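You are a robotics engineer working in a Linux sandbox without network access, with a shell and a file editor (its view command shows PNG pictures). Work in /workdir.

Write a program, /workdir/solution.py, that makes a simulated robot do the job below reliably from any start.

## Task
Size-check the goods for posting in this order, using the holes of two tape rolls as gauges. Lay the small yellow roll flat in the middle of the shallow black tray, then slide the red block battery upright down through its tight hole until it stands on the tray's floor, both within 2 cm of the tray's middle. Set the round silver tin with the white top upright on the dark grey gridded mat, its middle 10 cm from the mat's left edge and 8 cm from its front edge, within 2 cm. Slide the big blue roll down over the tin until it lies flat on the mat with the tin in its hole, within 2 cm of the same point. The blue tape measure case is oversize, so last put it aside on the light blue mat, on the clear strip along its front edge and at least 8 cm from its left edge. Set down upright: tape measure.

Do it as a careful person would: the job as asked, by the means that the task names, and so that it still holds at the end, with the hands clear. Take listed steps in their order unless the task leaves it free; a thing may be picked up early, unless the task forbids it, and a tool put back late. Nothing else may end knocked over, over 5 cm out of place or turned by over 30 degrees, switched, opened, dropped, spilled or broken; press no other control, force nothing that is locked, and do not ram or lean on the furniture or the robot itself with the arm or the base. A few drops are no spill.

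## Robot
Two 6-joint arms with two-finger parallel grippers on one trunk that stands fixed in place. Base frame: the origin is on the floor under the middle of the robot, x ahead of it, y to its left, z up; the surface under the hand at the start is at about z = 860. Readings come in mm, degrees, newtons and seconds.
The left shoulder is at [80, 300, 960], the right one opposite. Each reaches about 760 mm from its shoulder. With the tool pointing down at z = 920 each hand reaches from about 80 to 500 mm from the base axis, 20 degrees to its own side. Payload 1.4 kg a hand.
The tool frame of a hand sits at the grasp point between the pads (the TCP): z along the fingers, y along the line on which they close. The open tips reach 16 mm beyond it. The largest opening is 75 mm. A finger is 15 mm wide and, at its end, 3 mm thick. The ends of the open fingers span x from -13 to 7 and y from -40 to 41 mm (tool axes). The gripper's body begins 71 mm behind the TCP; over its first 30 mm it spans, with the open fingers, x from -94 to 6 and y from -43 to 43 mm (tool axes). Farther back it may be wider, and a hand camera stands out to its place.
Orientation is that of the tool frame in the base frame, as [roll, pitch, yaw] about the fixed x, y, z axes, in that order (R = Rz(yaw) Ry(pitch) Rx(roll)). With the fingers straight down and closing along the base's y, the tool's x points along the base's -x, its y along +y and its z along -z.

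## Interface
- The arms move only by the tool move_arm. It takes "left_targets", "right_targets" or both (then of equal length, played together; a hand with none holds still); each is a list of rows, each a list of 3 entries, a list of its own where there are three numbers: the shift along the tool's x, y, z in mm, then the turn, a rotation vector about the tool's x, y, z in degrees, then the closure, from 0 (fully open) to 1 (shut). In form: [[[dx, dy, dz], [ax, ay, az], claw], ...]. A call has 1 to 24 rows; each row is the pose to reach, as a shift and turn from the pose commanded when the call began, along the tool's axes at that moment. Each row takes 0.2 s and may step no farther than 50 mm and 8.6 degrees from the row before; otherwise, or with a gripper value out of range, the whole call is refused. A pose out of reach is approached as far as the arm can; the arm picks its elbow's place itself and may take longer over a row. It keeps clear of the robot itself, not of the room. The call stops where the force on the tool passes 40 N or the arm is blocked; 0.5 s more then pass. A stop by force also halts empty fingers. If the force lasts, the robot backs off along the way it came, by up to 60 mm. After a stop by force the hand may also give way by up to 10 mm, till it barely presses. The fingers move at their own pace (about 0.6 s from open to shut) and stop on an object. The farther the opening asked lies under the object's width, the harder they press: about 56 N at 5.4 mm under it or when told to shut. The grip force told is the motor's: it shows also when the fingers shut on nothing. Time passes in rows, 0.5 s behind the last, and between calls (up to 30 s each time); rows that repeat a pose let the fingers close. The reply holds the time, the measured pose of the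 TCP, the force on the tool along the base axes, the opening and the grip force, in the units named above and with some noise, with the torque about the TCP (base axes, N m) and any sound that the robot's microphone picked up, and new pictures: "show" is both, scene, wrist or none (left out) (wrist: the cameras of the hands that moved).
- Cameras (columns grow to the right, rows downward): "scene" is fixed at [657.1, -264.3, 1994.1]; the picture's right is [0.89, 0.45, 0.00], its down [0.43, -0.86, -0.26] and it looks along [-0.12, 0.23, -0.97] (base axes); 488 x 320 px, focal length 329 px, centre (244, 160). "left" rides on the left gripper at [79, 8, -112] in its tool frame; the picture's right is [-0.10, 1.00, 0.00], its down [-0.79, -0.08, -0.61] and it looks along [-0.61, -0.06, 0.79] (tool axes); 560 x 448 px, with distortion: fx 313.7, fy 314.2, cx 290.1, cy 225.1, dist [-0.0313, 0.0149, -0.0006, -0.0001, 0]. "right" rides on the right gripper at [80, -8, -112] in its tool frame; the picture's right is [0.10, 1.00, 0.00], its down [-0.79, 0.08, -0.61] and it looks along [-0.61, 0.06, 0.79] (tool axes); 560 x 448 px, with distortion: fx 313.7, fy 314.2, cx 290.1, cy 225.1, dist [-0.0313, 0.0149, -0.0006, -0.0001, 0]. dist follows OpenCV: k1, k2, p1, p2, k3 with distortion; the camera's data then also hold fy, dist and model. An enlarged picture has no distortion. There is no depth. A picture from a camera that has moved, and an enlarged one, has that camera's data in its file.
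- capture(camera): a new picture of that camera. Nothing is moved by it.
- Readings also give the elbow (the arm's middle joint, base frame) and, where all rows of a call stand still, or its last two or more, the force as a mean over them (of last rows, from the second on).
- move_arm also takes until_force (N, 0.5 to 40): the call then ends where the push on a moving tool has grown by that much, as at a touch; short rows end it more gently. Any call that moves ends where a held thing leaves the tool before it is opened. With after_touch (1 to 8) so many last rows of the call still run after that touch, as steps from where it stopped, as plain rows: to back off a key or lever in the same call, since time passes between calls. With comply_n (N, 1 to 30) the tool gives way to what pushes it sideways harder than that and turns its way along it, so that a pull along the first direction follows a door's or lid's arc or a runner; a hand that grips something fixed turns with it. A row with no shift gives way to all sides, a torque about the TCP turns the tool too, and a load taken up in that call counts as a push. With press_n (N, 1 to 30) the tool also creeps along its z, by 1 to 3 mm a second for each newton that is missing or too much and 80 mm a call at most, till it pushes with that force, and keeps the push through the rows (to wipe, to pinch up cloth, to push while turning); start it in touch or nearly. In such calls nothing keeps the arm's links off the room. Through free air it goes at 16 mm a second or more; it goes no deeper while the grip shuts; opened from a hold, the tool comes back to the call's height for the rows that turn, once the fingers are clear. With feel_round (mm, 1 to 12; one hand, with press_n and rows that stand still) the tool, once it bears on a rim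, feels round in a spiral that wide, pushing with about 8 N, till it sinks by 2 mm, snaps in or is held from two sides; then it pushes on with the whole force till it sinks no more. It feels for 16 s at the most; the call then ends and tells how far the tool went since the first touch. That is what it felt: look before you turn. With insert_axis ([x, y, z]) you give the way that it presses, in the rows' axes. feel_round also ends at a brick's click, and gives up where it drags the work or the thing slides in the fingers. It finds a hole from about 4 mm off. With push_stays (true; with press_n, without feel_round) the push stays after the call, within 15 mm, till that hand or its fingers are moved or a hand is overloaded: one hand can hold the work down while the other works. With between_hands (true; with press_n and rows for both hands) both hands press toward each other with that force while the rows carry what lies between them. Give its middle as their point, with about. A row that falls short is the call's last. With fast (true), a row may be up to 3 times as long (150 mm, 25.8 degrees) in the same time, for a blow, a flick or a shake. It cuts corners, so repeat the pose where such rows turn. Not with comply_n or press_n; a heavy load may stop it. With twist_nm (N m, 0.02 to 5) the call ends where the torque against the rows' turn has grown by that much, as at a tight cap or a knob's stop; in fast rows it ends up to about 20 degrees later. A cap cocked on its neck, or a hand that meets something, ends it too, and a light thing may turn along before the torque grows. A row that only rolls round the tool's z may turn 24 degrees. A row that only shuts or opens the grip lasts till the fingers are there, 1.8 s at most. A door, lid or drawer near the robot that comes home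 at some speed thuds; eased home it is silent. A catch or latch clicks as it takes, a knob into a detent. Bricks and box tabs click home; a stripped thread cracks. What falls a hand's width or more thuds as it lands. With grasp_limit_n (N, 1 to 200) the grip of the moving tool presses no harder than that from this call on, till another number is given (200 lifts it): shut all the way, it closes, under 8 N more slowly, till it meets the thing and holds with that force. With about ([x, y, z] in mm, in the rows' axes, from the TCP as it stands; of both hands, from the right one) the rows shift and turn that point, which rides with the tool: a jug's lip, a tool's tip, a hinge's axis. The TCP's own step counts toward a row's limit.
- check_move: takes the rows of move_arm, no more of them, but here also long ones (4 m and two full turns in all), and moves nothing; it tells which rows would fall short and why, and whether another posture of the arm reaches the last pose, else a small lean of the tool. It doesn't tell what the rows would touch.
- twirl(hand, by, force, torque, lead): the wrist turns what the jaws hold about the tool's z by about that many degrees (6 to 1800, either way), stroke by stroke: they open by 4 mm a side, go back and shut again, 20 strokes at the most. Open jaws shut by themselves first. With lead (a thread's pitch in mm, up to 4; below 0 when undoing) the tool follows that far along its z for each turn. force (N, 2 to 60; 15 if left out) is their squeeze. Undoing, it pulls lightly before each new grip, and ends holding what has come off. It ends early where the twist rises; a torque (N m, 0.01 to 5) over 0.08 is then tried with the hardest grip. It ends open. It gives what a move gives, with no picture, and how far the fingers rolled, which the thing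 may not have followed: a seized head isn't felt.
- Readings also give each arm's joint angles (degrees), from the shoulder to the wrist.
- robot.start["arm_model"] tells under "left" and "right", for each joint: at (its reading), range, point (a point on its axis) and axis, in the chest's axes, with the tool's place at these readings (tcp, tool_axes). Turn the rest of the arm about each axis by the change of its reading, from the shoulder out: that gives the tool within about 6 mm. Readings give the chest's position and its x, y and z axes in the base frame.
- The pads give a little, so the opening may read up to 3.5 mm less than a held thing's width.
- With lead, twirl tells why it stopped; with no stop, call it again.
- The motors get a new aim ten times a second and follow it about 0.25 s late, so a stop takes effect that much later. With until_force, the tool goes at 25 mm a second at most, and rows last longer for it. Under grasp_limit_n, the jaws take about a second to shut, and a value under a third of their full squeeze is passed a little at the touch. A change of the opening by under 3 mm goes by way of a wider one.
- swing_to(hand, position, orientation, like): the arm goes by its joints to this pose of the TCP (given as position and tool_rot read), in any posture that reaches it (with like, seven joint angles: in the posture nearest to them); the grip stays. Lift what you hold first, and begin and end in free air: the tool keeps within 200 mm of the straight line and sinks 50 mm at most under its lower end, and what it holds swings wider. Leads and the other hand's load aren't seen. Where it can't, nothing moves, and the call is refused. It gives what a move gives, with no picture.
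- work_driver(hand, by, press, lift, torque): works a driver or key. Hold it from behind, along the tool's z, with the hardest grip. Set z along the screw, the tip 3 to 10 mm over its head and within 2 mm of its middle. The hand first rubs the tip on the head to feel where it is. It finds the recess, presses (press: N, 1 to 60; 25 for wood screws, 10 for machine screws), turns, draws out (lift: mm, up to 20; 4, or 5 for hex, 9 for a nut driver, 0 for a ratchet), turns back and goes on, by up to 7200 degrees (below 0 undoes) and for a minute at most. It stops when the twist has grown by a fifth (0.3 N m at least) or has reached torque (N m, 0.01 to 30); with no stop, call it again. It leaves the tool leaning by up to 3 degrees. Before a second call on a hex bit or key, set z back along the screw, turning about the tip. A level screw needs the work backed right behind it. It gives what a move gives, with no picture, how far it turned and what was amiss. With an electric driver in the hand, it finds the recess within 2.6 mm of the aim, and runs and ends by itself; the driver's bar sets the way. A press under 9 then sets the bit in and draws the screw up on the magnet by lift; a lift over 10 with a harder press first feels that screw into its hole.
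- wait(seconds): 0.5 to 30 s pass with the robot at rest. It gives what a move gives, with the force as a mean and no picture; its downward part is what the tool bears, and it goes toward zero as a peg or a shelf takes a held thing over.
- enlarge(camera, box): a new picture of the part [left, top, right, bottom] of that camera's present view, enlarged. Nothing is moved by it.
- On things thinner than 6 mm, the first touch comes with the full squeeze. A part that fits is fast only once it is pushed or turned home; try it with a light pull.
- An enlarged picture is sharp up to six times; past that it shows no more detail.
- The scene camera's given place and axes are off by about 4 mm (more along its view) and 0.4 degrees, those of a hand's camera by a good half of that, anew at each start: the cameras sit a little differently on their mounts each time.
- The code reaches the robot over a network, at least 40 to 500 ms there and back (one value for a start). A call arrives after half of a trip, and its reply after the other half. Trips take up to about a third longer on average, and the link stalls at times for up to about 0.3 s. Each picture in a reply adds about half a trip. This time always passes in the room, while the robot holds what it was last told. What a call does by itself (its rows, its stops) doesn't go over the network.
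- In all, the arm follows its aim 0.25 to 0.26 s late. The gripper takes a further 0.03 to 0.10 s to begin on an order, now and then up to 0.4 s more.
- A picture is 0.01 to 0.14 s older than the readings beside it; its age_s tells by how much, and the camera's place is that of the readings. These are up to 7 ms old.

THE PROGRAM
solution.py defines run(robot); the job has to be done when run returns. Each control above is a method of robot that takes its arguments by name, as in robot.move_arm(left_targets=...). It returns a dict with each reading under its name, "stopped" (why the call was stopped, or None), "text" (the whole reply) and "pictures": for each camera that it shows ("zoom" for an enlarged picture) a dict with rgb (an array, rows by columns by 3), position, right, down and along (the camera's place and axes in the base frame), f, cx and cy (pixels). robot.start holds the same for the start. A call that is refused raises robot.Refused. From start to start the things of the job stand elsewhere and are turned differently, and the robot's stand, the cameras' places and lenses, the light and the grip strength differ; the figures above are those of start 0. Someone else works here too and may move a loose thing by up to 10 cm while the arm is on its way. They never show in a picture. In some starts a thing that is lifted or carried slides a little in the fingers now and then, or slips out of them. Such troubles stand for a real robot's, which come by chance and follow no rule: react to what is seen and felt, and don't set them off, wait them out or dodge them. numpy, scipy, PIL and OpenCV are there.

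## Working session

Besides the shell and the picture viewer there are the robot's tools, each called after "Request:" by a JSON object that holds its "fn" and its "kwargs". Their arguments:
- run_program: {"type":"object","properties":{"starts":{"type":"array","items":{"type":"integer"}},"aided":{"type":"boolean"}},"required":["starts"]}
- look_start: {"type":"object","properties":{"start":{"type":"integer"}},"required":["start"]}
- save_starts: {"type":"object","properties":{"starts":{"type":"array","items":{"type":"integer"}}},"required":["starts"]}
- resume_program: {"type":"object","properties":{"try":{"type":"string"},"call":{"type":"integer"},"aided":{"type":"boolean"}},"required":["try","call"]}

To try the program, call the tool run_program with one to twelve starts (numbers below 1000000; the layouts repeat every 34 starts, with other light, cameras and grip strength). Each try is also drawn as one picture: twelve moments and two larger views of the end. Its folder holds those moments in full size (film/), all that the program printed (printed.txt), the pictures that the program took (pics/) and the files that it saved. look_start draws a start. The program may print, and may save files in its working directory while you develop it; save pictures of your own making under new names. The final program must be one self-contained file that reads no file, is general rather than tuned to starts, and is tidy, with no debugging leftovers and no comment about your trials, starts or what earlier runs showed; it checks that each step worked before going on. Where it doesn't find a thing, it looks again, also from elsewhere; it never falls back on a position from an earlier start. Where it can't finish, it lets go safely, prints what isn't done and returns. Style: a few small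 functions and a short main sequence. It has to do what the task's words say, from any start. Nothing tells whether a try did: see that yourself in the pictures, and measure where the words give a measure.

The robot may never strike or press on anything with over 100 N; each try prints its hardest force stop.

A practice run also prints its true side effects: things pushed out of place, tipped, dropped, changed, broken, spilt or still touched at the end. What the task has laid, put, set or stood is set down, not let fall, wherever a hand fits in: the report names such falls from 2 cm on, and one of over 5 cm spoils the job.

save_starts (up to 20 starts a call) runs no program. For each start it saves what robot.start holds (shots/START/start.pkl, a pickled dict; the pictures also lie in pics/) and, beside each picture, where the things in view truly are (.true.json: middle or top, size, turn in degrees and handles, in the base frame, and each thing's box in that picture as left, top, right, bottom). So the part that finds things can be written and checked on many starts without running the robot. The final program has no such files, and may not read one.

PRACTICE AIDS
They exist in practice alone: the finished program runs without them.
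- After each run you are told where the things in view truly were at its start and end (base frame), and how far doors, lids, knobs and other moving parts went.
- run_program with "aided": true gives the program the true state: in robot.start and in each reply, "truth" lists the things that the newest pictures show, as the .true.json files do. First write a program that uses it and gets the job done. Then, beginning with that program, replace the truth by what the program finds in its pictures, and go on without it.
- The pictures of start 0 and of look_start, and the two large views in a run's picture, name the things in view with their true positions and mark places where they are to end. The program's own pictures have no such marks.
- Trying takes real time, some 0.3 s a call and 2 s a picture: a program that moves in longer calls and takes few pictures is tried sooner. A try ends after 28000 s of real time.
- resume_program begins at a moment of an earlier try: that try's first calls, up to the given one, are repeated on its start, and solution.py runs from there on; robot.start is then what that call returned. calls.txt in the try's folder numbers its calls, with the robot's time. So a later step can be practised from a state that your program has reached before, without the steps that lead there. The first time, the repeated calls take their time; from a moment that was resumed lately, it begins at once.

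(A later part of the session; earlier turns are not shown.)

```bash
cd /workdir; cat src/b_see.py
```

```text
# ---------------------------------------------------------------- things and their outlines

def colours(rgb):
    """For each kind of surface, how much each pixel of a white-balanced picture looks like it."""
    r, g, b = np.moveaxis(cv2.GaussianBlur(rgb, (0, 0), 0.7) + 4, -1, 0)
    rg, gb, br = (r - g) / (r + g), (g - b) / (g + b), (b - r) / (b + r)

    def over(value, low, high):
        return np.clip((value - low) / (high - low), 0, 1)

    azure = over(0.7 * gb - rg, 0.1, 0.24) * over(b, 60, 110) * over(br, 0, 0.1)
    cool = over(br, -0.24, -0.12)
    return {"red": over(rg - 0.6 * gb, 0.07, 0.33),
            "yellow": over(gb - 1.5 * rg, 0.08, 0.3) * over(rg, -0.02, 0.02),
            "blue": over(br, 0.1, 0.28) * (1 - azure),
            "white": cool * over(np.minimum(r, b), 105, 160),
            "dark": np.maximum(over(br, -0.29, -0.19) * over(-g, -135, -100), over(-g, -60, -38)) * (1 - azure),
            "azure": azure,
            "wood": (1 - cool) * over(-gb, -0.45, -0.33) * over(-rg, -0.28, -0.2) * over(rg, 0, 0.04)}


class Thing:
    """A thing's shape, the height at which it is gripped, and the pose of the middle of its foot as last seen."""

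    def __init__(self, name, colour, body, radius, grip=0, wall=np.inf, face=None):
        self.name, self.colour, self.body, self.radius, self.grip, self.wall = name, colour, body, radius, grip, wall
        self.face = body if face is None else face
        self.size = np.ptp(body, axis=0)
        self.is_round = self.size[0] < 2 * radius + 1
        self.symmetry = 90 if self.size[0] < 50 else 180
        self.by_wall = self.size[1] > 70
        self.opening = 46 if self.by_wall else 75
        self.release = wall + 8 if self.by_wall else min(self.size[1] + 22, 75)
        self.mate = None
        self.p, self.R, self.seen = None, np.eye(3), False

    def fills(self, opening):
        """Whether shut jaws stand as wide as they do on this thing."""
        return any(abs(width - 2 - opening) < 5 for width in ([self.wall] if self.by_wall else self.size[:2]))

    def points(self):
        return self.body @ self.R.T + self.p

    def distance(self, points):
        local = (points - self.p) @ self.R
        corner = np.abs(local[:, :2]) - self.size[:2] / 2 + self.radius
        outside = np.hypot(*np.maximum(corner, 0).T) + np.minimum(corner.max(1), 0) - self.radius
        return np.max([outside, -outside - self.wall, local[:, 2] - self.size[2]], axis=0)


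def outline(camera, points, p, R):
    """Evenly spread points of a convex shape that lie on its outline, and the outward directions there."""
    pixels = camera.project(points @ R.T + p)
    a = cv2.convexHull(pixels.astype(np.float32), returnPoints=False)[:, 0]
    b = np.roll(a, -1)
    sides = pixels[b] - pixels[a]
    lengths = np.linalg.norm(sides, axis=1) + 1e-9
    ends = np.cumsum(lengths)
    along = (np.arange(120) + 0.5) / 120 * ends[-1]
    i = np.searchsorted(ends, along)
    rest = ((ends[i] - along) / lengths[i])[:, None]
    return points[a[i]] * rest + points[b[i]] * (1 - rest), sides[i, ::-1] * [1, -1] / lengths[i, None]


def edges_near(camera, image, pixels, normals, reach):
    """How far along each normal the colour ends, whether it does, and whether that place is in view."""
    steps = np.arange(-reach - 3, reach + 4)
    lines = pixels[:, None] + normals[:, None] * steps[:, None]
    free = ndimage.minimum_filter1d(sample(camera.free, lines), 7, axis=1)[:, 3:-3] > 0.99
    drop = ndimage.correlate1d(sample(image, lines), [0.2, 0.35, 0.45, 0, -0.45, -0.35, -0.2], axis=1)[:, 3:-3] * free
    steps = steps[3:-3]
    best = np.argmax(drop * (1 - 0.4 * np.abs(steps) / reach), axis=1)
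    peak = drop[np.arange(len(best)), best]
    weights = np.clip(drop - 0.5 * peak[:, None], 0, 1) * (np.abs(steps - steps[best, None]) <= 3) + 1e-9
    return (weights * steps).sum(1) / weights.sum(1), peak > 0.3, free[:, reach]


def fit_outline(camera, image, points, p, R, spread, reaches=(10, 6, 3, 2, 2), axes=np.eye(3)):
    """Moves a shape onto the edges of its colour; spread tells how far it may shift and turn along the axes.

    Returns the pose and the share of the visible outline that lies on such edges.
    """
    scale = camera.f[0] / np.linalg.norm(p - camera.p)
    spread = np.append(spread, 0.4 * max(scale, 1))
    x = np.zeros(7)

    def pose(x):
        return p + axes @ (x * spread)[:3], turn(axes @ (x * spread)[3:6]) @ R

    def project(x, local):
        at, Rx = pose(x)
        return camera.project(local @ Rx.T + at)

    for reach in reaches:
        local, normals = outline(camera, points, *pose(x))
        pixels = project(x, local)
        off, found, visible = edges_near(camera, image, pixels, normals, int(reach * scale) + 2)
        if (found & visible).sum() < 20:
            return p, R, 0.0
        J = np.column_stack([((project(x + e, local) - pixels) * normals).sum(1) * 100 for e in np.eye(7)[:6] / 100]
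                            + [np.full(len(off), spread[6])])
        off, step = off - x[6] * spread[6], np.zeros(7)
        for soft in (reach, reach / 2, reach / 4):
            weights = (found & visible) / (1 + ((off - J @ step) / (soft * scale)) ** 2) ** 2 / 4
            step = np.linalg.solve(J.T * weights @ J + np.eye(7), J.T * weights @ off - x)
        x += step
    miss = np.abs(off - J @ step)[visible] / (0.5 + 0.015 * np.ptp(points, axis=0).max()) / max(scale, 1.5)
    return *pose(x), float(np.sum(found[visible] / (1 + miss ** 4)) / max(visible.sum(), 50))


def blobs(camera, image, thing, level):
    """Places on a level where a patch of the thing's colour and about its size is seen."""
    _, _, stats, middles = cv2.connectedComponentsWithStats(grown((image > 0.5) & camera.free, -1).astype(np.uint8))
    for area, middle in zip(stats[1:, cv2.CC_STAT_AREA], middles[1:]):
        p = camera.on_level(camera.rays(middle), level + thing.face[:, 2].mean())
        p[2] = level
        if area > 80 and 0.2 < area / (camera.covered(thing.face + p).sum() + 1) < 2.2:
            yield p


def find(camera, thing, bench, within=np.inf):
    """Looks for a standing thing, where it last was and else wherever its colour shows; notes its pose."""
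    image = colours(camera.rgb)[thing.colour]
    spread = [15, 15, 0, 0, 0, 0 if thing.is_round else 20]

    def fitted(p, R):
        for _ in range(2):
            p, R, score = fit_outline(camera, image, thing.face, np.append(p[:2], bench.level_at(p)), R, spread)
        inside = camera.covered(thing.face @ R.T + p) & camera.free
        return score * min(1, image[inside].sum() / (0.4 * inside.sum() + 1)), p, R

    fits = [] if thing.p is None else [fitted(thing.p, turn(bearing(thing.R[:, 0]) * UP))]
    if not fits or fits[0][0] < 0.8:
        fits += [fitted(p, turn(yaw * UP)) for p in blobs(camera, image, thing, BENCH)
                 if bench.depth(p) < 100 and (thing.p is None or apart(p, thing.p) < within)
                 for yaw in ([0] if thing.is_round else range(0, 180, 45))]
    score, p, R = max(fits, key=lambda fit: fit[0], default=(0, None, None))
    trace("find", thing.name, score, p, R, camera, thing)
    if score > 0.5:
        thing.p, thing.R, thing.seen = p, R, True
    return score > 0.5


# ---------------------------------------------------------------- the bench from above

def top_view(robot, box=WORK_AREA):
    """Joins enlarged scene pictures of a part of the bench into a top view with a pixel per mm."""
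    scene = Camera(robot.capture(camera="scene")["pictures"]["scene"])
    x, y, z = scene.p
    view = Camera({"rgb": np.zeros((FAR - NEAR, LEFT - RIGHT, 3)), "position": scene.p, "right": [0, -1, 0],
                   "down": [-1, 0, 0], "along": [0, 0, -1], "f": z - BENCH, "cx": LEFT - y, "cy": FAR - x})
    ground = view.on_level(view.rays(view.pixels()), BENCH)
    wanted = scene.project(ground[((ground[..., :2] > box[::2]) & (ground[..., :2] < box[1::2])).all(-1)])
    full = np.array(scene.free.shape[::-1])
    low, high = np.clip(wanted.min(0), 0, full), np.clip(wanted.max(0), 0, full)
    tile = full * min(scene.f[0] / (z - BENCH) * 0.92, 0.5)
    counts = np.maximum(np.ceil((high - low - 4) / (tile - 4)), 1).astype(int)
    starts = [np.linspace(a, b - t, n) if n > 1 else [(a + b - t) / 2] for a, b, t, n in zip(low, high, tile, counts)]
    corners = [np.clip([u, v], 0, full - tile - 0.01) for u in starts[0] for v in starts[1]]
    cameras = [Camera(robot.enlarge(camera="scene", box=[*c.tolist(), *(c + tile).tolist()])["pictures"]["zoom"])
               for c in corners if ((wanted > c) & (wanted < c + tile)).all(1).any()]
    total = np.zeros(view.free.shape)
    for camera in [scene] + cameras:
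        pixels = camera.project(ground)
        border = np.minimum(pixels, np.array(camera.free.shape[::-1]) - 1 - pixels).min(-1)
        weight = np.clip(border, 0, 8) * (1e-4 if camera is scene else 1)
        view.rgb += sample(camera.rgb, pixels) * weight[..., None]
        total += weight
    view.rgb /= np.maximum(total, 1e-9)[..., None]
    view.free = total > 0
    return view


def front_corners(view, mask, level):
    """The front left and front right corners of a mat, and its directions to the back and to the right."""
    count, labels, stats, _ = cv2.connectedComponentsWithStats(grown(grown(mask & view.free, -7), 7).astype(np.uint8))
    if count < 2 or stats[1:, cv2.CC_STAT_AREA].max() < 15000:
        raise Trouble("a mat is not in view")
    mat = labels == 1 + np.argmax(stats[1:, cv2.CC_STAT_AREA])
    columns = np.flatnonzero(mat.any(0))
    front = len(mat) - 0.5 - np.argmax(mat[::-1, columns], axis=0)
    half = len(columns) // 2
    slope = np.median((front[-half:] - front[:half]) / (columns[-half:] - columns[:half]))
    offset = np.median(front - slope * columns)
    rows = np.flatnonzero(mat.any(1))[-110:-25]
    sides = np.argmax(mat[rows], axis=1) - 0.5, mat.shape[1] - 0.5 - np.argmax(mat[rows, ::-1], axis=1)
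    ends = [np.median(side + slope * (rows - offset - slope * side)) for side in sides]
    left, right = (view.on_level(view.rays(np.array([u, offset + slope * u])), level) for u in ends)
    across = (right - left) / apart(left, right)
    return left, right, np.cross(UP, across), across


class Bench:
    """The first top view with its mats and clutter, and the things of the job."""

    def __init__(self, robot):
        self.robot, self.doubts = robot, []
        self.tray = Thing("tray", "dark", prism(150, 110, 8, (0, 22)), 8, wall=4)
        self.yellow = Thing("yellow roll", "yellow", prism(62, 62, 31, (0, 19)), 31, grip=15, wall=14)
        self.battery = Thing("battery", "red", prism(26.5, 17.5, 2, (0, 45.5)), 2, grip=36)
        self.tin = Thing("tin", "white", prism(60, 60, 30, (0, 23)), 30, grip=15.5, face=prism(58, 58, 29, (22.3,)))
        self.blue = Thing("blue roll", "blue", prism(112, 112, 56, (0, 25)), 56, grip=22, wall=18)
        self.case = Thing("tape measure", "dark", case_points(), 8, grip=42)
        self.battery.mate, self.blue.mate = self.yellow, self.tin
        self.things = [self.tray, self.yellow, self.battery, self.tin, self.blue, self.case]
        self.view = view = top_view(robot)
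        ground = view.on_level(view.rays(view.pixels()), BENCH)
        self.gain = (WOOD / np.median(view.rgb[view.free & (np.abs(ground[..., 0] - 460) < 90)], axis=0)).astype(np.float32)
        view.rgb *= self.gain
        kinds = {name: image > 0.5 for name, image in colours(view.rgb).items()}
        grey = colours(cv2.medianBlur(view.rgb, 5))["dark"] > 0.5
        self.blue_mat = front_corners(view, grown(grown(kinds["azure"], 2), -2), BLUE_MAT)
        ahead = self.depth(ground)
        self.grey_mat = front_corners(view, grown(grown(grey | kinds["azure"], 2), -2) & (ahead > -60), GREY_MAT)
        on_grey, on_blue = (view.covered(np.array([a, b, a + 450 * back, b + 450 * back]))
                            for a, b, back, _ in (self.grey_mat, self.blue_mat))
        self.levels = np.select([on_blue, on_grey], [BLUE_MAT, GREY_MAT], BENCH)
        plain = np.select([on_blue, on_grey], [kinds["azure"], grey], kinds["wood"])
        plain = grown(grown(plain, 3), -3) & view.free
        self.flat, self.clutter = grown(plain, -3), ~plain & view.free & (ahead > -130)
        self.strike_off([thing for thing in self.things if find(view, thing, self)])

    def strike_off(self, things):
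        """Takes things out of the first view's clutter, and maps the distances to what is left of it."""
        for thing in things:
            self.flat &= ~self.view.covered(thing.points(), 5)
            self.clutter &= ~self.view.covered(thing.points(), 12)
        clutter, on_blue = grown(grown(self.clutter, -1), 1), self.levels == BLUE_MAT
        self.distances = [(ndimage.distance_transform_edt(~(clutter & part)), top)
                          for part, top in ((on_blue, BLUE_MAT + 55), (~on_blue, BENCH + 20))]

    def depth(self, points):
        """How far behind the blue mat's front edge each point lies."""
        return (points - self.blue_mat[0]) @ self.blue_mat[2]

    def cell(self, points):
        """The top view's row and column under each point."""
        rows = np.clip(FAR - points[..., 0], 0, FAR - NEAR - 1).astype(int)
        return rows, np.clip(LEFT - points[..., 1], 0, LEFT - RIGHT - 1).astype(int)

    def level_at(self, p):
        tray = self.tray
        if tray.p is not None and (np.abs((p - tray.p) @ tray.R)[:2] < tray.size[:2] / 2).all():
            return TRAY_FLOOR
        return self.levels[self.cell(p)]

    def room(self, points, ignored):
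        """The least distance from some points to the clutter and to all things that are not ignored."""
        cells = self.cell(points)
        return min([np.maximum(distance[cells], points[:, 2] - top).min() for distance, top in self.distances]
                   + [thing.distance(points).min() for thing in self.things if thing not in ignored and thing.p is not None])

    def survey(self, things, box=WORK_AREA):
        """Looks for things with the scene camera."""
        view = top_view(self.robot, box)
        view.rgb *= self.gain
        for thing in things:
            thing.seen = find(view, thing, self, within=300)

    def confirm(self, thing, camera=None, within=8):
        """The place at which a hand's picture, or else the scene camera, shows a thing that should not have moved.

        The same doubt is raised only once, as a survey has settled it by the next time.
        """
        probe, (x, y, _) = copy.copy(thing), thing.p
        if camera is None:
            self.survey([probe], (x - 40, x + 40, y - 40, y + 40))
        if camera and not find(camera, probe, self, within=130) or apart(probe.p, thing.p) > within:
            doubt = np.append(thing.p, probe.p)
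            if all(np.abs(doubt - old).max() > 5 for old in self.doubts):
                self.doubts.append(doubt)
                raise Trouble(f"the {thing.name} does not seem to be where it was")
            return thing.p
        return probe.p


# ---------------------------------------------------------------- where a hand's camera truly is

def texture(rgb, mask):
    """The fine pattern of a picture, free of its lighting."""
    grey, mask = np.log(rgb.mean(-1) + 12), mask.astype(np.float32)
    fine, coarse = (cv2.GaussianBlur(grey * mask, (0, 0), s) / (cv2.GaussianBlur(mask, (0, 0), s) + 1e-4) for s in (1.3, 6))
    detail = (fine - coarse) * mask
    return detail / (np.abs(detail) + 0.04)


def expected_picture(camera, bench):
    """The flat parts of the bench as this camera should see them: colours, mask and 3-D points."""
    rays = camera.rays(camera.pixels())
    points = camera.on_level(rays, bench.levels[bench.cell(camera.on_level(rays, GREY_MAT))][..., None])
    pixels = bench.view.project(points)
    flat = (sample(bench.flat, pixels) > 0.99) & (rays[..., 2] < -0.17 * np.linalg.norm(rays, axis=-1))
    return sample(bench.view.rgb, pixels), flat, points


def match_patches(camera, bench, reach, stride, half=18):
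    """Bench points, and the pixels at which the picture shows their surroundings."""
    expected, flat, points = expected_picture(camera, bench)
    wanted, seen = texture(expected, flat), np.pad(texture(camera.rgb, camera.free), reach)
    usable = cv2.blur((flat & camera.free).astype(np.float32), (2 * half + 1,) * 2) > 0.8
    pairs = []
    for v in range(half, flat.shape[0] - half, stride):
        for u in range(half, flat.shape[1] - half, stride):
            if not usable[v, u]:
                continue
            window = seen[v - half:v + half + 1 + 2 * reach, u - half:u + half + 1 + 2 * reach]
            c = cv2.matchTemplate(window, wanted[v - half:v + half + 1, u - half:u + half + 1], cv2.TM_CCOEFF_NORMED)
            _, top, _, (a, b) = cv2.minMaxLoc(c)
            if top > 0.5 and 0 < min(a, b) and max(a, b) < 2 * reach:
                du, dv = ((hi - lo) / 2 / (2 * top - hi - lo + 1e-6) for lo, hi in (c[b, a - 1:a + 2:2], c[b - 1:b + 2:2, a]))
                pairs.append([*points[v, u], u + a + du - reach, v + b + dv - reach])
    return np.reshape(pairs, (-1, 5))


def locate(camera, bench, spread, reach):
    """The camera moved to where its picture fits the bench, or None."""
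    random = np.random.default_rng(0)
    prior = np.diag(1 / np.repeat(spread, 3) ** 2)
    x = np.zeros(6)

    def moved(x):
        return camera.placed(camera.p + x[:3], turn(x[3:]) @ camera.R)

    for reach, stride in ((reach, 20), (8, 14), (4, 14)):
        pairs = match_patches(moved(x), bench, reach, stride)
        if len(pairs) < 12:
            return None

        def misses(x):
            return moved(x).project(pairs[:, :3]) - pairs[:, 3:]

        miss = misses(x)
        J = np.dstack([misses(x + e) - miss for e in np.eye(6) / 10]) * 10
        trios = [random.choice(len(pairs), 3, replace=False) for _ in range(300)]
        guesses = [np.linalg.solve(np.einsum("nai,naj", J[i], J[i]) + prior, -np.einsum("nai,na", J[i], miss[i]) - prior @ x)
                   for i in trios]
        x = x + max(guesses, key=lambda g: np.exp(-((miss + J @ g) ** 2).sum(1) / 12).sum() - (x + g) @ prior @ (x + g) / 4)
        for soft in (3, 3, 2, 2, 1, 1, 1):
            miss = misses(x)
            weighted = J / (1 + (miss ** 2).sum(1) / soft ** 2)[:, None, None] ** 2
            x = x - np.linalg.solve(np.einsum("nai,naj", weighted, J) + prior, np.einsum("nai,na", weighted, miss) + prior @ x)
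    agreeing = (np.linalg.norm(misses(x), axis=1) < 1.5).sum()
    trace("locate", agreeing, len(pairs), x)
    return moved(x) if agreeing >= max(20, 0.35 * len(pairs)) else None
```

```bash
cd /workdir; cat src/c_hand.py
```

```text
# ---------------------------------------------------------------- the arms

class Arm:
    """An arm's joints. Its tool's true pose lies off the read one by a shift and a twist."""

    JOINTS = [0, 1, 3, 4, 5, 6]
    PLAY = np.array([0.2, 0.66, 0.45, 0.38, 0.28, 0.22])
    LEAD = np.array([1.0, 3.0, 2.0, 1.5, 1.5, 2.0])

    def __init__(self, robot, side):
        model, chest = robot.start["arm_model"][side], np.array(robot.start["chest position"])
        self.robot, self.side = robot, side
        self.zero, limits, self.axes, pivots = (np.array(model[key])[self.JOINTS] for key in ("at", "range", "axis", "point"))
        self.low, self.high = limits[:, 0] + [3, 3, 22, 3, 10, 3], limits[:, 1] - [3, 3, 3, 2, 10, 3]
        self.pivots, self.tcp = chest + pivots, chest + model["tcp"]
        self.tool = Rotation.from_matrix(np.transpose(model["tool_axes"])).as_matrix()
        self.shift, self.twist = np.zeros(3), np.eye(3)
        self.note(robot.start)
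        self.sent, self.slack, self.claw = self.q, np.zeros(6), 0.0

    def note(self, reply):
        self.width = reply[f"{self.side}_width"]
        self.read = (np.array(reply[f"{self.side}_position"]),
                     Rotation.from_euler("xyz", reply[f"{self.side}_tool_rot"], degrees=True).as_matrix())
        self.q = self.solve(*self.read, np.array(reply[f"{self.side}_joint angles"])[self.JOINTS], leeway=12)[0]

    def pose(self):
        return self.read[0] + self.shift, self.read[1] @ self.twist

    def forward(self, q):
        """The tool's read pose at these joint angles, and its Jacobian."""
        R, t, pivots, axes = np.eye(3), np.zeros(3), [], []
        for pivot, axis, angle in zip(self.pivots, self.axes, q - self.zero):
            pivots.append(R @ pivot + t)
            axes.append(R @ axis)
            R = R @ turn(axis * angle)
            t = pivots[-1] - R @ pivot
        p = R @ self.tcp + t
        return p, R @ self.tool, np.hstack([np.cross(axes, p - pivots), 50 * np.array(axes)]).T

    def solve(self, p, R, q, leeway=0):
        """The joint angles nearest to a read pose, and by how much they miss it; out of reach, the tool leans."""
        for _ in range(25):
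            at, axes, J = self.forward(q)
            miss = np.append(p - at, 50 * np.radians(turn_of(R @ axes.T)))
            bounds = np.radians([np.clip(self.low - leeway - q, -25, 24), np.clip(self.high + leeway - q, -24, 25)])
            step = np.degrees(lsq_linear(np.vstack([J, 4 * np.eye(6)]), np.pad(miss, (0, 6)), bounds, "bvls").x)
            q = q + step
            if np.abs(step).max() < 0.01:
                break
        return q, np.linalg.norm(miss)

    def joints_for(self, p, R, q):
        return self.solve(p - self.shift, R @ self.twist.T, q)

    def send(self, commands, **options):
        """Plays commanded joint angles as rows."""
        p0, R0, _ = self.forward(self.sent)
        rows = [[((p - p0) @ R0).tolist(), turn_of(R0.T @ R).tolist(), self.claw] for p, R, _ in map(self.forward, commands)]
        try:
            reply = self.robot.move_arm(**{f"{self.side}_targets": rows}, **options)
        except self.robot.Refused as refusal:
            raise Trouble(f"a move of the {self.side} arm was refused: {refusal}")
        self.note(reply)
        self.sent = commands[-1]
        if reply["stopped"]:
            self.sent, self.slack = self.q, np.zeros(6)
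            raise Trouble(f"the {self.side} arm was stopped: {reply['stopped']}")
        return reply

    def sag(self):
        return np.clip(self.sent - self.q - self.slack, -4, 4)

    def follow(self, poses):
        """Moves through true poses, leading each joint by its sag and by its play in the way that it turns."""
        q, sag, commands = self.q, self.sag(), [self.sent]
        for pose in poses:
            last, q = q, self.joints_for(*pose, q)[0]
            self.slack = np.clip(self.slack + self.LEAD * (q - last), -self.PLAY, self.PLAY)
            (p0, R0, _), (p1, R1, _) = self.forward(commands[-1]), self.forward(q + sag + self.slack)
            rows = max(np.linalg.norm(p1 - p0) / 40, np.linalg.norm(turn_of(R0.T @ R1)) / 7)
            commands += list(np.linspace(commands[-1], q + sag + self.slack, int(rows) + 2)[1:])
        commands += commands[-1:] * (len(commands) > 3)
        for i in range(1, len(commands), 24):
            self.send(commands[i:i + 24])
        self.slack = np.clip(self.slack + q - self.q, -self.PLAY, self.PLAY)
        trace("follow", self, poses[-1])

    def arc(self, start, end, step=24, bulge=0):
        """Poses between two poses, swinging round the shoulder and bulging away from it on the way."""
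        def polar(p, R):
            way = bearing(p - self.pivots[0])
            heading, tilt = angles_of(R)
            lean = turn_of(aim(heading, tilt).T @ R)
            return np.array([apart(p, self.pivots[0]), way, p[2], wrap(heading - way), tilt, *lean])

        a, b = polar(*start), polar(*end)
        length = np.linalg.norm(end[0] - start[0]) + 2 * abs(bulge)
        path = np.linspace(a, b, int(max(length / step, np.abs(b - a)[[1, 3, 4]].max() / min(4.5, step / 3))) + 2)
        path[:, 0] += bulge * np.sin(np.linspace(0, np.pi, len(path)))
        return [(turn(way * UP)[:, 0] * radius + [*self.pivots[0][:2], z], aim(way + heading, tilt) @ turn(lean))
                for radius, way, z, heading, tilt, *lean in path[1:]]

    def move(self, p, R, step=24):
        self.follow(self.arc(self.pose(), (p, R), step))

    def is_over(self, p, R, within):
        at, axes = self.pose()
        return apart(at, p) < within and np.linalg.norm(turn_of(axes.T @ R)) < max(1.2, within / 2)

    def settle(self, p, R, within):
        """Corrects the pose till it is so near to the wanted one."""
        stuck = 0
        for _ in range(6):
            before = self.pose()[0]
            if self.is_over(p, R, within) and abs(before[2] - p[2]) < within + 1:
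                return
            self.move(p, R, 10)
            miss, went = (np.linalg.norm(self.pose()[0] - at) for at in (p, before))
            stuck = stuck + 1 if miss > max(8, 3 * went) else 0
            if stuck == 2:
                raise Trouble(f"the {self.side} hand is held up")

    def lower(self, p, R, within):
        """Goes down in short steps, so near over a pose, till the load bears; returns the height over that pose."""
        sag, heights = self.sag(), [1e3] * 5 + [self.pose()[0][2] - p[2]]
        while heights[-1] > -15 and len(heights) < 50 and np.ptp(heights[-3 if heights[-1] < 2 else -6:]) > 2.5:
            at, axes = self.pose() if self.is_over(p, R, within) else (p, R)
            self.follow([(np.append(at[:2], p[2] + heights[-1] - 3), axes)])
            heights.append(self.pose()[0][2] - p[2])
        self.slack = np.zeros(6)
        self.send(np.linspace(self.sent, self.q + sag, 4)[1:])
        trace("down", self, heights[-1], len(heights) - 6)
        return heights[-1]

    def rise(self, by):
        p, R = self.pose()
        self.move(p + by * UP, R, 10)

    def jaws(self, opening):
        self.claw = float(np.clip(1 - opening / 75, 0, 1))
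        self.send([self.sent] * 4)


class Hand(Arm):
    """An arm with its camera and its load. A hold is the pose of a thing in the tool frame."""

    def __init__(self, robot, side):
        super().__init__(robot, side)
        self.bench = self.load = self.hold = None
        self.fixed, self.gain = False, np.ones(3, np.float32)
        self.mount = self.mount_error(Camera(robot.start["pictures"][side]))

    def mount_error(self, camera):
        """How far the camera sits from its given place, in the tool frame, going by where it sees the fingertips."""
        (p, R), errors = self.read, []
        for side in (1, -1):
            tip = p + R @ [5.2, side * (self.width / 2 + 1.9), 16]
            u, v = camera.project(tip).astype(int) - 22
            window = camera.rgb[v:v + 45, u:u + 45, 0]
            rows, columns = np.nonzero(window < (np.median(window[:8]) + window.min()) / 2 + 1)
            ray = camera.rays(np.array([u + columns[rows < rows.min() + 4].mean(), v + rows.min() - 0.5]))
            errors.append((tip - camera.p - ray * ((tip - camera.p) @ ray) / (ray @ ray)) @ R)
        return np.mean(errors, axis=0) * (np.abs(errors).max() < 7)

    def mounted(self, shot):
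        """A picture of the hand's camera at the tool's true pose, with the fingers masked."""
        camera, (p, R) = Camera(shot), self.pose()
        to_true = R @ self.read[1].T
        camera = camera.placed(p + to_true @ (camera.p - self.read[0]) + R @ self.mount, to_true @ camera.R)
        for side in (1, -1):
            camera.free &= ~camera.covered(finger_points(self.width, side) @ R.T + p, camera.f[0] / 35)
        camera.free[max(0, int(camera.centre[1] + camera.f[1] / 3)):] = False
        return camera

    def look(self):
        """A picture from the hand. Matching it to the bench tells the tool's true pose."""
        shot = self.send([self.sent] * 2, show="wrist")["pictures"][self.side]
        camera, (p, R) = self.mounted(shot), self.pose()
        if self.load:
            camera.free &= ~camera.covered(self.load_points(p, R), 12)
        fix = self.fixed and locate(camera, self.bench, (4, 1.5), 26) or locate(camera, self.bench, (10, 3), 48)
        if fix:
            change = fix.R @ camera.R.T
            self.shift = fix.p + change @ (p - camera.p) - self.read[0]
            self.twist = turn(turn_of(self.read[1].T @ change @ R))
            camera, self.fixed = fix, True
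        expected, flat, _ = expected_picture(camera, self.bench)
        flat &= camera.free
        if flat.sum() > 500:
            self.gain = np.median(expected[flat] / (camera.rgb[flat] + 1), axis=0)
        camera = self.mounted(shot)
        camera.rgb *= self.gain
        trace("look", self, camera, fix)
        return camera

    def load_points(self, p, R):
        return (self.load.body @ self.hold[1].T + self.hold[0]) @ R.T + p

    def room(self, p, R):
        """The least distance between the hand or its load and anything on the bench."""
        points = hand_points(self.width) @ R.T + p
        return self.bench.room(np.vstack([points, self.load_points(p, R)]) if self.load else points, [self.load])

    def travel(self, p, R):
        """Goes to a pose by the lowest and straightest way that clears everything."""
        start, step, wide = self.pose(), *((12, 8) if self.load else (24, 24))
        ends = [(start[0], max(self.room(*start) - 1, 4)), (p, self.room(p, R) - 2)]

        def is_clear(at, axes):
            return self.room(at, axes) > min([wide] + [margin for end, margin in ends if apart(at, end) < 45])

        bulges = (0, -40, 40, -80, 80, -120) if self.load else (0,)
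        ways = [(z, bulge) for z in np.arange(min(start[0][2], p[2]), 1060, 4) for bulge in bulges]
        for z, bulge in sorted(ways, key=lambda way: way[0] + abs(way[1]) / 5):
            a, b = (np.append(at[:2], max(z, at[2])) for at in (start[0], p))
            path = self.arc((a, start[1]), (b, R), 12, bulge)
            if all(is_clear(*pose) for pose in path):
                if not bulge or all(at[0] > 370 and self.strain(at, axes) < 30 for at, axes in path[1:-4:3]):
                    break
        trace("travel", self, bulge, a, b)
        if a[2] > start[0][2]:
            self.settle(a, start[1], 4)
        down = self.arc((b, R), (p, R), step) if b[2] > p[2] else []
        self.follow(self.arc(self.pose(), (b, R), step, bulge) + down)

    def park(self):
        """Swings the arm out to its side, clear of the scene camera's view."""
        sign = 1 if self.side == "left" else -1
        if self.pose()[0][0] > 250:
            (self.travel if self.bench else self.move)(np.array([400, sign * 300, 1000]), aim(0, 10))
            self.move(np.array([150, sign * 600, 1000]), aim(sign * 72, 10), 32)

    def strain(self, p, R):
        """How awkward a pose is for the arm; infinite out of reach."""
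        straight = np.array([bearing(p - self.pivots[0]), 50, 70, 30, 90, 0])
        q, miss = self.joints_for(p, R, straight)
        tight = np.maximum(np.maximum(self.low + [10, 10, 36, 10, 25, 10] - q, q - self.high + [10, 10, 10, 6, 25, 10]), 0)
        return np.inf if miss > 12 else tight ** 2 @ [0.2, 0.2, 0.1, 0.2, 0.2, 0.2] + 0.05 * abs(q[5]) + 30 * miss
```

```bash
cd /workdir; cat src/d_job.py; cat src/dev.py; cat mk.sh tr.sh off.py
```

```text
# ---------------------------------------------------------------- choosing a grip

def tool_pose(hold, foot, heading):
    """The tool's pose that has a held thing standing upright at a place."""
    level = hold[1].T
    R = turn((heading - angles_of(level)[0]) * UP) @ level
    return foot - R @ hold[0], R


def planned_holds(thing):
    """Holds with level jaws: across the thing, or on either wall of a roll that is too wide for them."""
    sides = np.array([1, -1]) * (thing.radius - thing.wall / 2) if thing.by_wall else [0]
    return [(8 * UP - np.array([0, side, thing.grip]) @ aim(0, tilt), aim(0, tilt).T)
            for tilt in range(10, 61 if thing.grip > 30 else 56, 5) for side in sides]


def best_spot(hand, thing, hold, spots, placing):
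    """Of several (cost, foot, heading), the one that is easiest to reach with room to spare: cost and tool pose."""
    best = (np.inf, None, None)
    points, load = hand_points(thing.release if placing else thing.opening), thing.body @ hold[1].T + hold[0]
    for cost, foot, heading in sorted(spots, key=lambda spot: spot[0]):
        p, R = tool_pose(hold, foot, heading)
        room = hand.bench.room(points @ R.T + p, [thing, placing and thing.mate])
        if placing:
            room = min(room, 3 * hand.bench.room(load @ R.T + p, [thing, thing.mate]) + 6)
        cost += max(15 - room, 0) ** 2
        if room > 2 and cost < best[0]:
            cost += max(hand.strain(p, R), hand.strain(p + (33 if thing.mate else 20) * UP, R))
            best = min(best, (cost, p, R), key=lambda choice: choice[0])
    return best


def any_heading(hand, foot):
    way = bearing(foot - hand.pivots[0])
    return [(abs(off) / 10, foot, way + off) for off in range(-105, 106, 15)]


def free_spots(hand, thing):
    """Places on the bare bench near a thing's last one."""
    feet = [thing.p + [x, y, 0] for x in range(0, -241, -40) for y in range(-80, 81, 40)]
    return [(apart(foot, thing.p) / 5, np.append(foot[:2], BENCH), bearing(foot - hand.pivots[0]))
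            for foot in feet if foot[0] > 400 and hand.bench.level_at(foot + [thing.size[0] / 2, 0, 0]) == BENCH]


def plan_grip(hands, thing, spots):
    """The hand, hold and heading that suit both the thing's place and one of the spots, or None."""
    plans = []
    for hand in hands:
        starts = any_heading(hand, thing.p)
        if not thing.is_round:
            starts = [(0, thing.p, bearing(thing.R[:, 0]) + off) for off in range(0, 360, thing.symmetry)]
        for hold in planned_holds(thing):
            cost, _, R = best_spot(hand, thing, hold, starts, placing=False)
            if cost < np.inf:
                heading, tilt = angles_of(R)
                cost += best_spot(hand, thing, hold, spots(hand), placing=True)[0] + 0.02 * (tilt - 20) ** 2
                plans.append((cost, hand, hold, heading))
    trace("plan", thing.name, [(float(c.round()), k.side[0], round(angles_of(h[1].T)[1]), round(a)) for c, k, h, a in sorted(plans, key=lambda plan: plan[0])[:3]])
    cost, *plan = min(plans, key=lambda plan: plan[0], default=[np.inf])
    return plan if cost < np.inf else None


# ---------------------------------------------------------------- picking up and setting down

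def pick_up(hand, thing, hold, heading):
    hand.jaws(thing.opening)
    above = (thing.size[2] - thing.grip + 20) * UP
    p, R = tool_pose(hold, thing.p, heading)
    hand.travel(p + above + 20 * UP - 10 * turn(heading * UP)[:, 0], aim(heading, min(angles_of(R)[1], 35)))
    hand.bench.confirm(thing, hand.look())
    hand.settle(p + above, R, 3)
    hand.bench.confirm(thing, hand.look(), within=12)
    hand.settle(p + above - 4 * UP, R, 2)
    hand.settle(p, R, 2)
    hand.jaws(0)
    if not thing.fills(hand.width):
        raise Trouble(f"the {thing.name} was missed")
    hand.load, hand.hold = thing, hold
    camera = hand.look()
    p, R = hand.pose()
    foot, quarters = (thing.p - p) @ R, round((bearing(thing.R[:, 0]) - heading) / 90)
    hand.hold = np.array([foot[0], hold[0][1], foot[2]]), aim(0, angles_of(R)[1]).T @ turn(90 * quarters * UP)
    if thing.mate:
        check_hold(hand, camera, thing.p[2])
    trace("hold", hand)
    hand.settle(p + 20 * UP, R, 4)


def check_hold(hand, camera, level=None):
    """Measures how the load sits in the fingers: how far it has slid down, or where it bears on a known level."""
    thing, (p, R) = hand.load, hand.pose()
    foot, axes = p + R @ hand.hold[0], R @ hand.hold[1]
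    spread = [1.5, 0.7, 5, 1, 3, 0] if thing.by_wall else [0.2, 0.5, 5, 0, 0, 0]
    if level is not None:
        foot, spread[:3] = camera.on_level(foot - camera.p, level), (4, 2, 0)
    if not thing.by_wall:
        camera.free &= ~camera.covered(hand.load_points(p, R)[thing.body[:, 2] > 0], 12)
    image, ahead = colours(camera.rgb)[thing.colour], turn(angles_of(R)[0] * UP)
    foot, axes, score = fit_outline(camera, image, thing.face, foot, axes, spread, axes=ahead)
    trace("fit", thing.name, camera, thing.face, foot, axes, score)
    if score > 0.7:
        hand.hold = (foot - p) @ R, R.T @ axes


def let_go(hand):
    thing, (p, R) = hand.load, hand.pose()
    hand.load = None
    thing.p, thing.R = p + R @ hand.hold[0], turn(bearing((R @ hand.hold[1])[:, 0]) * UP)
    hand.jaws(thing.release)
    hand.move(p + (thing.size[2] - thing.grip + 35) * UP, R, 8)


def line_up(hand, heading, gap, within, nudge):
    """Looks at the load and its mate and brings the load over it; returns the tool's pose with the load home."""
    thing, mate, camera = hand.load, hand.load.mate, hand.look()
    check_hold(hand, camera)
    if not thing.by_wall:
        camera.free &= ~camera.covered(hand.load_points(*hand.pose()), 4)
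        mate.p = hand.bench.confirm(mate, camera)
    finger_room = -3 * np.sign(hand.hold[0][1]) * thing.by_wall
    p, R = tool_pose(hand.hold, mate.p + turn(heading * UP) @ [nudge, finger_room, 0], heading)
    hand.settle(p + (mate.size[2] + gap) * UP, R, within)
    return p, R


def fit_on_mate(hand, heading):
    """Slides the battery into its roll, or the roll over its tin; after a touch of the rim it lifts and looks again."""
    thing, mate = hand.load, hand.load.mate
    for attempt, nudge in enumerate((0, 0, 0, 3, -3)):
        for gap, within in ((9, 3), (7, 2.5)) if thing.by_wall else ((6, 1.5), (3.5, 0.8)):
            p, R = line_up(hand, heading, gap, within, nudge)
        height = hand.lower(p, R, within)
        if height < 7:
            return
        if attempt and not thing.by_wall:
            check_hold(hand, hand.look(), mate.p[2] + mate.size[2])
        hand.settle(hand.pose()[0] + (12 if height > mate.size[2] - 4 else 28) * UP, R, 4)
    raise Trouble(f"the {thing.name} does not go down")


def set_down(hand, spots, guide=None):
    """Carries the load to the best of some spots, which may lie in or round a guide, and lets go once it bears."""
    thing = hand.load
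    _, p, R = best_spot(hand, thing, hand.hold, spots, placing=True)
    if p is None:
        raise Trouble(f"the place of the {thing.name} is out of reach")
    hand.travel(p + (guide.size[2] + 11 if guide else 18) * UP, R)
    if guide and guide is not hand.bench.yellow:
        hand.bench.confirm(guide)
    if guide and thing.mate:
        fit_on_mate(hand, angles_of(R)[0])
    else:
        hand.look()
        hand.settle(p + 12 * UP, R, 3)
        hand.lower(p, R, 4)
    let_go(hand)


def clear_hand(hand):
    """Empties and parks a hand after a trouble. A load goes onto the bare bench, or else down where it is."""
    for attempt in range(5):
        try:
            hand.send([hand.sent] * 4)
            if hand.load and hand.width > 8 and attempt < 3:
                set_down(hand, free_spots(hand, hand.load))
            elif hand.load and hand.width > 8:
                hand.lower(hand.pose()[0] - 80 * UP, hand.pose()[1], 6)
                let_go(hand)
            else:
                hand.load = None
                if hand.width > 8:
                    hand.jaws(hand.width + 15)
                hand.rise(45)
            return hand.park()
        except Trouble as trouble:
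            print(trouble)


def search(hands, thing):
    """Looks for a thing from several places with the hands' cameras."""
    bench = hands[0].bench
    for hand in hands:
        for way in (-35, 0, 35):
            hand.travel(np.append(hand.pivots[0][:2], 990) + 320 * turn(way * UP)[:, 0], aim(way, 10))
            if find(hand.look(), thing, bench):
                break
        hand.park()
        if thing.seen:
            return bench.strike_off([thing])


# ---------------------------------------------------------------- the job

class Step:
    """A thing to be put on one of some spots, and the test of its being there."""

    def __init__(self, thing, spots, is_there, guide=None):
        self.thing, self.spots, self.is_there, self.guide, self.tries = thing, spots, is_there, guide, 9
        self.needs = [thing, guide] if guide else [thing]

    def done(self):
        return all(thing.seen for thing in self.needs) and self.is_there(self.thing.p)

    def attempt(self, hands):
        """Moves the thing once: to its place, or if no grip suits both places, to where it is better to grip."""
        for spots, guide in ((self.spots, self.guide), (lambda hand: free_spots(hand, self.thing), None)):
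            plan = plan_grip(hands, self.thing, spots)
            if plan:
                pick_up(plan[0], self.thing, *plan[1:])
                set_down(plan[0], spots(plan[0]), guide)
                return plan[0].park()
        self.tries = 0


def job_steps(bench):
    tray, yellow, battery, tin, blue, case = bench.things
    corner, _, back, across = bench.grey_mat
    point = corner + 100 * across + 80 * back
    left, right, back, across = bench.blue_mat
    trace("point", point, right)
    strip = [(2 * off + (70 - margin) / 5, right - margin * across + (27 + off / 12) * back, bearing(-across) - off)
             for off in range(0, 41, 5) for margin in (39, 45, 55, 70)]

    def on_strip(p):
        return 14 < (p - right) @ back < 46 and (p - left) @ across > 115 and (right - p) @ across > 25

    return [Step(yellow, lambda hand: any_heading(hand, np.append(tray.p[:2], TRAY_FLOOR)), lambda p: apart(p, tray.p) < 12, tray),
            Step(battery, lambda hand: any_heading(hand, yellow.p), lambda p: apart(p, yellow.p) < 5, yellow),
            Step(tin, lambda hand: any_heading(hand, point), lambda p: apart(p, point) < 11),
            Step(blue, lambda hand: any_heading(hand, tin.p), lambda p: apart(p, tin.p) < 11 and apart(p, point) < 16, tin),
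            Step(case, lambda hand: strip, on_strip)]


def work_on(step, hands):
    """Finds what a step needs and has a go at it; then looks at the whole bench again."""
    bench = hands[0].bench
    step.tries -= 1
    try:
        for thing in step.needs:
            if not thing.seen:
                search(hands, thing)
        if step.done():
            return
        if all(thing.seen for thing in step.needs):
            step.attempt(hands)
        else:
            step.tries -= 3
    except Trouble as trouble:
        print(trouble)
        for hand in hands:
            if hand.pose()[0][0] > 250:
                clear_hand(hand)
    bench.survey(bench.things)


def run(robot):
    hands = [Hand(robot, "left"), Hand(robot, "right")]
    for hand in hands:
        hand.park()
    hands[0].bench = hands[1].bench = Bench(robot)
    steps = job_steps(hands[0].bench)
    while open_steps := [step for step in steps if step.tries > 0 and not step.done()]:
        work_on(open_steps[0], hands)
    undone = [step.thing.name for step in steps if not step.done()]
    print("not in place: " + ", ".join(undone) if undone else "all things are in place")
#!/bin/bash
cd /workdir
python3 - "$1" <<'P'
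import sys,re
s="\n\n".join(open(f"src/{n}.py").read().strip("\n")+"\n" for n in("a_geom","b_see","c_hand","d_job"))
if sys.argv[1]=="dev": s+=open("dev.py").read()
else: s=re.sub(r"(?m)^ *trace\(.*\n","",s)
open("solution.py","w").write(s)
P
python3 -m py_compile solution.py && wc -l solution.py
#!/bin/bash
# tr.sh run lo hi [pattern-to-drop]
awk -v a=$2 -v b=$3 '$1>=a && $1<=b' runs/$1/trace.txt | grep -v "${4:-locate}" | cut -c1-170
"""offline harness: rebuild Bench and hands from a run's log"""
import pickle,glob,numpy as np,sys,types
def module(quiet=True):
    m=types.ModuleType('S'); m.trace=lambda *a:None
    exec(compile("\n\n".join(open(f"src/{n}.py").read() for n in("a_geom","b_see","c_hand","d_job")),'S','exec'),m.__dict__)
    return m
def log(run): return pickle.load(open(glob.glob(f'runs/{run}*/log.pkl')[0],'rb'))
class Replay:
    def __init__(s,L,k=0):
        s.start=L[0][3]; s.L=[e for e in L if e[0] in('capture','enlarge')]; s.i=k
    def nxt(s,**kw):
        s.i+=1; return s.L[s.i-1][3]
    capture=enlarge=nxt
def setup(S,run):
    L=log(run); r=Replay(L); b=S.Bench(r); H=[S.Hand(r,'left'),S.Hand(r,'right')]
    for h in H: h.bench=b
    return L,b,H
np.set_printoptions(suppress=True,precision=1,linewidth=170)cat: src/dev.py: No such file or directory
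```

```bash
cd /workdir; cat dev.py; cat t17.py; cat ed.py; cat sheet.py
```

```text
# ================================================================ development recorder
import pickle, time, traceback
np.set_printoptions(suppress=True, precision=1, linewidth=170)
LOG, TXT, STATE = [], [], {"n": 0, "truth": {}, "k": 0}
NAMES = {"yellow roll": "insulating tape", "battery": "block battery", "tin": "alcohol pad tin", "blue roll": "masking tape",
         "tape measure": "tape measure", "tray": "antistatic tray"}


def say(*a):
    TXT.append("%4d " % STATE["n"] + " ".join(str(x) for x in a))


def true_foot(name):
    t = STATE["truth"].get(NAMES[name])
    return None if t is None else (np.array([*t["centre"][:2], t["foot_top_z"][0]]), t["yaw"], t["tilt"])


def draw(camera, shapes, tag):
    im = np.clip(camera.rgb, 0, 255).astype(np.uint8)[:, :, ::-1].copy()
    im[~camera.free] = im[~camera.free] // 2 + np.uint8([60, 0, 60])
    U = None
    for pts, p, R in shapes:
        U = camera.project(outline(camera, pts, p, R)[0] @ R.T + p)
        for u in U[::2]:
            cv2.circle(im, tuple(np.round(np.clip(u, -999, 9999) * 16).astype(int).tolist()), 12, (0, 255, 0), -1, cv2.LINE_AA, 4)
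    if im.shape[1] > 1000 and U is not None:
        c = np.clip(U.mean(0), [140, 112], [im.shape[1] - 140, im.shape[0] - 112]).astype(int)
        im = cv2.resize(im[c[1] - 112:c[1] + 112, c[0] - 140:c[0] + 140], None, fx=2, fy=2)
    cv2.putText(im, "%d %s" % (STATE["n"], tag), (5, im.shape[0] - 10), 0, 0.7, (255, 255, 255), 2)
    STATE["k"] += 1
    cv2.imwrite("d%03d_%03d.jpg" % (STATE["n"], STATE["k"]), im)


def trace(kind, *a):
    if kind == "find":
        name, score, p, R, camera, thing = a
        t = true_foot(name)
        if camera.free.shape[1] > 1000 and thing.p is not None and p is not None and apart(p, thing.p) < 1 and score > 0.6:
            return
        say("find", name, "%.2f" % score, p, None if R is None else round(bearing(R[:, 0])),
            *(() if t is None or p is None else ("map-true", p - t[0], "yaw", t[1], "tilt", t[2])))
        draw(camera, [] if p is None else [(thing.face, p, R)], "%s %.2f" % (name, score))
    elif kind == "locate":
        say("  locate", a[0], "/", a[1], a[2])
    elif kind == "follow":
        h, (p, R) = a
        P, Q = h.pose()
        say("    at", P, np.array(angles_of(Q)), "err", P - p, turn_of(Q @ R.T), "F", STATE["reply"][h.side + "_contact_force"], "w", h.width, "J3 %.0f" % h.q[2])
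    elif kind == "look":
        h, camera, fix = a
        say("look", h.side, "fix" if fix else "NOFIX", "shift", h.shift, "twist", turn_of(h.twist))
        LOG.append(("look", STATE["n"], dict(side=h.side, pose=h.pose(), cam=(camera.p, camera.R), hold=h.hold, load=h.load and h.load.name, width=h.width, fix=bool(fix), truth=dict(STATE["truth"]))))
        if h.load:
            p, R = h.pose()
            t = true_foot(h.load.name)
            foot = p + R @ h.hold[0]
            say("  load foot", foot, *(() if t is None else ("map-true", foot - t[0], "tilt", t[2])))
            draw(camera, [(h.load.face, foot, R @ h.hold[1])], "held")
    elif kind == "hold":
        say("hold", a[0].hold[0], "up", a[0].hold[1][:, 2] * 57.3, "width", a[0].width)
    elif kind == "travel":
        h, margin, A, B = a
        if h.load:
            say("travel bulge %.0f" % margin, "foot height %.0f" % (max(A[2], B[2]) + (h.pose()[1] @ h.hold[0])[2] - 860))
    elif kind == "down":
        say("down", *["%.1f" % x for x in a[1:]])
    elif kind == "point":
        say("point", a[0], "blue", a[1])
    elif kind == "fit":
        name, camera, pts, p, R, score = a
        t = true_foot(name)
        say("fit", name, "%.2f" % score, p, "lean", R[:2, 2] * 57.3, *(() if t is None else ("map-true", p - t[0], "tilt", t[2])))
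        draw(camera, [(pts, p, R)], "fit %s %.2f" % (name, score))
    else:
        say(kind, *a)


class Recorder:
    def __init__(self, robot):
        self.robot, self.start, self.Refused = robot, robot.start, robot.Refused
        self.keep("start", {}, robot.start)

    def keep(self, name, kw, r):
        for t in r.get("truth") or []:
            if "centre" in t:
                STATE["truth"][t["name"]] = t
        if "clock" in r:
            STATE["reply"] = r
        if r.get("stopped") or "sound" in r["text"] or "hear" in r["text"]:
            say("STOP", r.get("stopped"), "|", [l for l in r["text"].split("\n") if not l.startswith(("left", "right", "chest"))])
        LOG.append((name, STATE["n"], kw, r))

    def __getattr__(self, name):
        def call(**kw):
            STATE["n"] += 1
            r = getattr(self.robot, name)(**kw)
            self.keep(name, kw, r)
            return r
        return call


_run, _print = run, print


def print(*a):
    say("PRINT", *a)
    _print(STATE["n"], *a)


def run(robot):
    t0 = time.process_time()
    try:
        _run(Recorder(robot))
    except Exception:
        print(traceback.format_exc()[-900:])
    _print("calls", STATE["n"], "clock", STATE["reply"]["clock"], "cpu %.0f" % (time.process_time() - t0))
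    open("trace.txt", "w").write("\n".join(TXT) + "\n")
    pickle.dump(LOG, open("log.pkl", "wb"))
from off import *
import cv2
S=module(); V=[]
for run in sys.argv[1:]:
    L,b,H=setup(S,run); del L
    im=np.clip(b.view.rgb,0,255).astype(np.uint8)[:,:,::-1].copy(); im[b.clutter]=im[b.clutter]//2+np.uint8([0,0,100])
    for m in (b.grey_mat,b.blue_mat):
        a,c=(tuple(b.view.project(x).astype(int).tolist()) for x in m[:2]); cv2.line(im,a,c,(0,255,0),2)
    V.append(cv2.resize(im[:500,100:1100],None,fx=.7,fy=.7,interpolation=cv2.INTER_AREA))
V+=[V[0]*0]*(len(V)%2)
cv2.imwrite('v/a.png',np.vstack([np.hstack(V[i:i+2]) for i in range(0,len(V),2)]))
def sub(f,a,b):
    f='src/'+f+'.py' if '.' not in f else f
    s=open(f).read(); assert s.count(a)>=1,(f,a); open(f,'w').write(s.replace(a,b))
def between(f,a,b,new):
    f='src/'+f+'.py' if '.' not in f else f
    s=open(f).read(); i=s.index(a); j=s.index(b,i) if b else len(s); open(f,'w').write(s[:i]+new+s[j:])
import sys,glob,cv2,numpy as np
run=sys.argv[1]; lo,hi=int(sys.argv[2]),int(sys.argv[3]); n=int(sys.argv[4]) if len(sys.argv)>4 else 4
F=[f for f in sorted(glob.glob(f'runs/{run}*/d*.jpg')) if lo<=int(f.split('/')[-1][1:4])<=hi]
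w=1400//n; h=w*4//5
V=[cv2.resize(cv2.imread(f),(w,h),interpolation=cv2.INTER_AREA) for f in F][:n*5]
V+=[V[0]*0]*(-len(V)%n)
cv2.imwrite('v/a.png',np.vstack([np.hstack(V[i:i+n]) for i in range(0,len(V),n)]))
```

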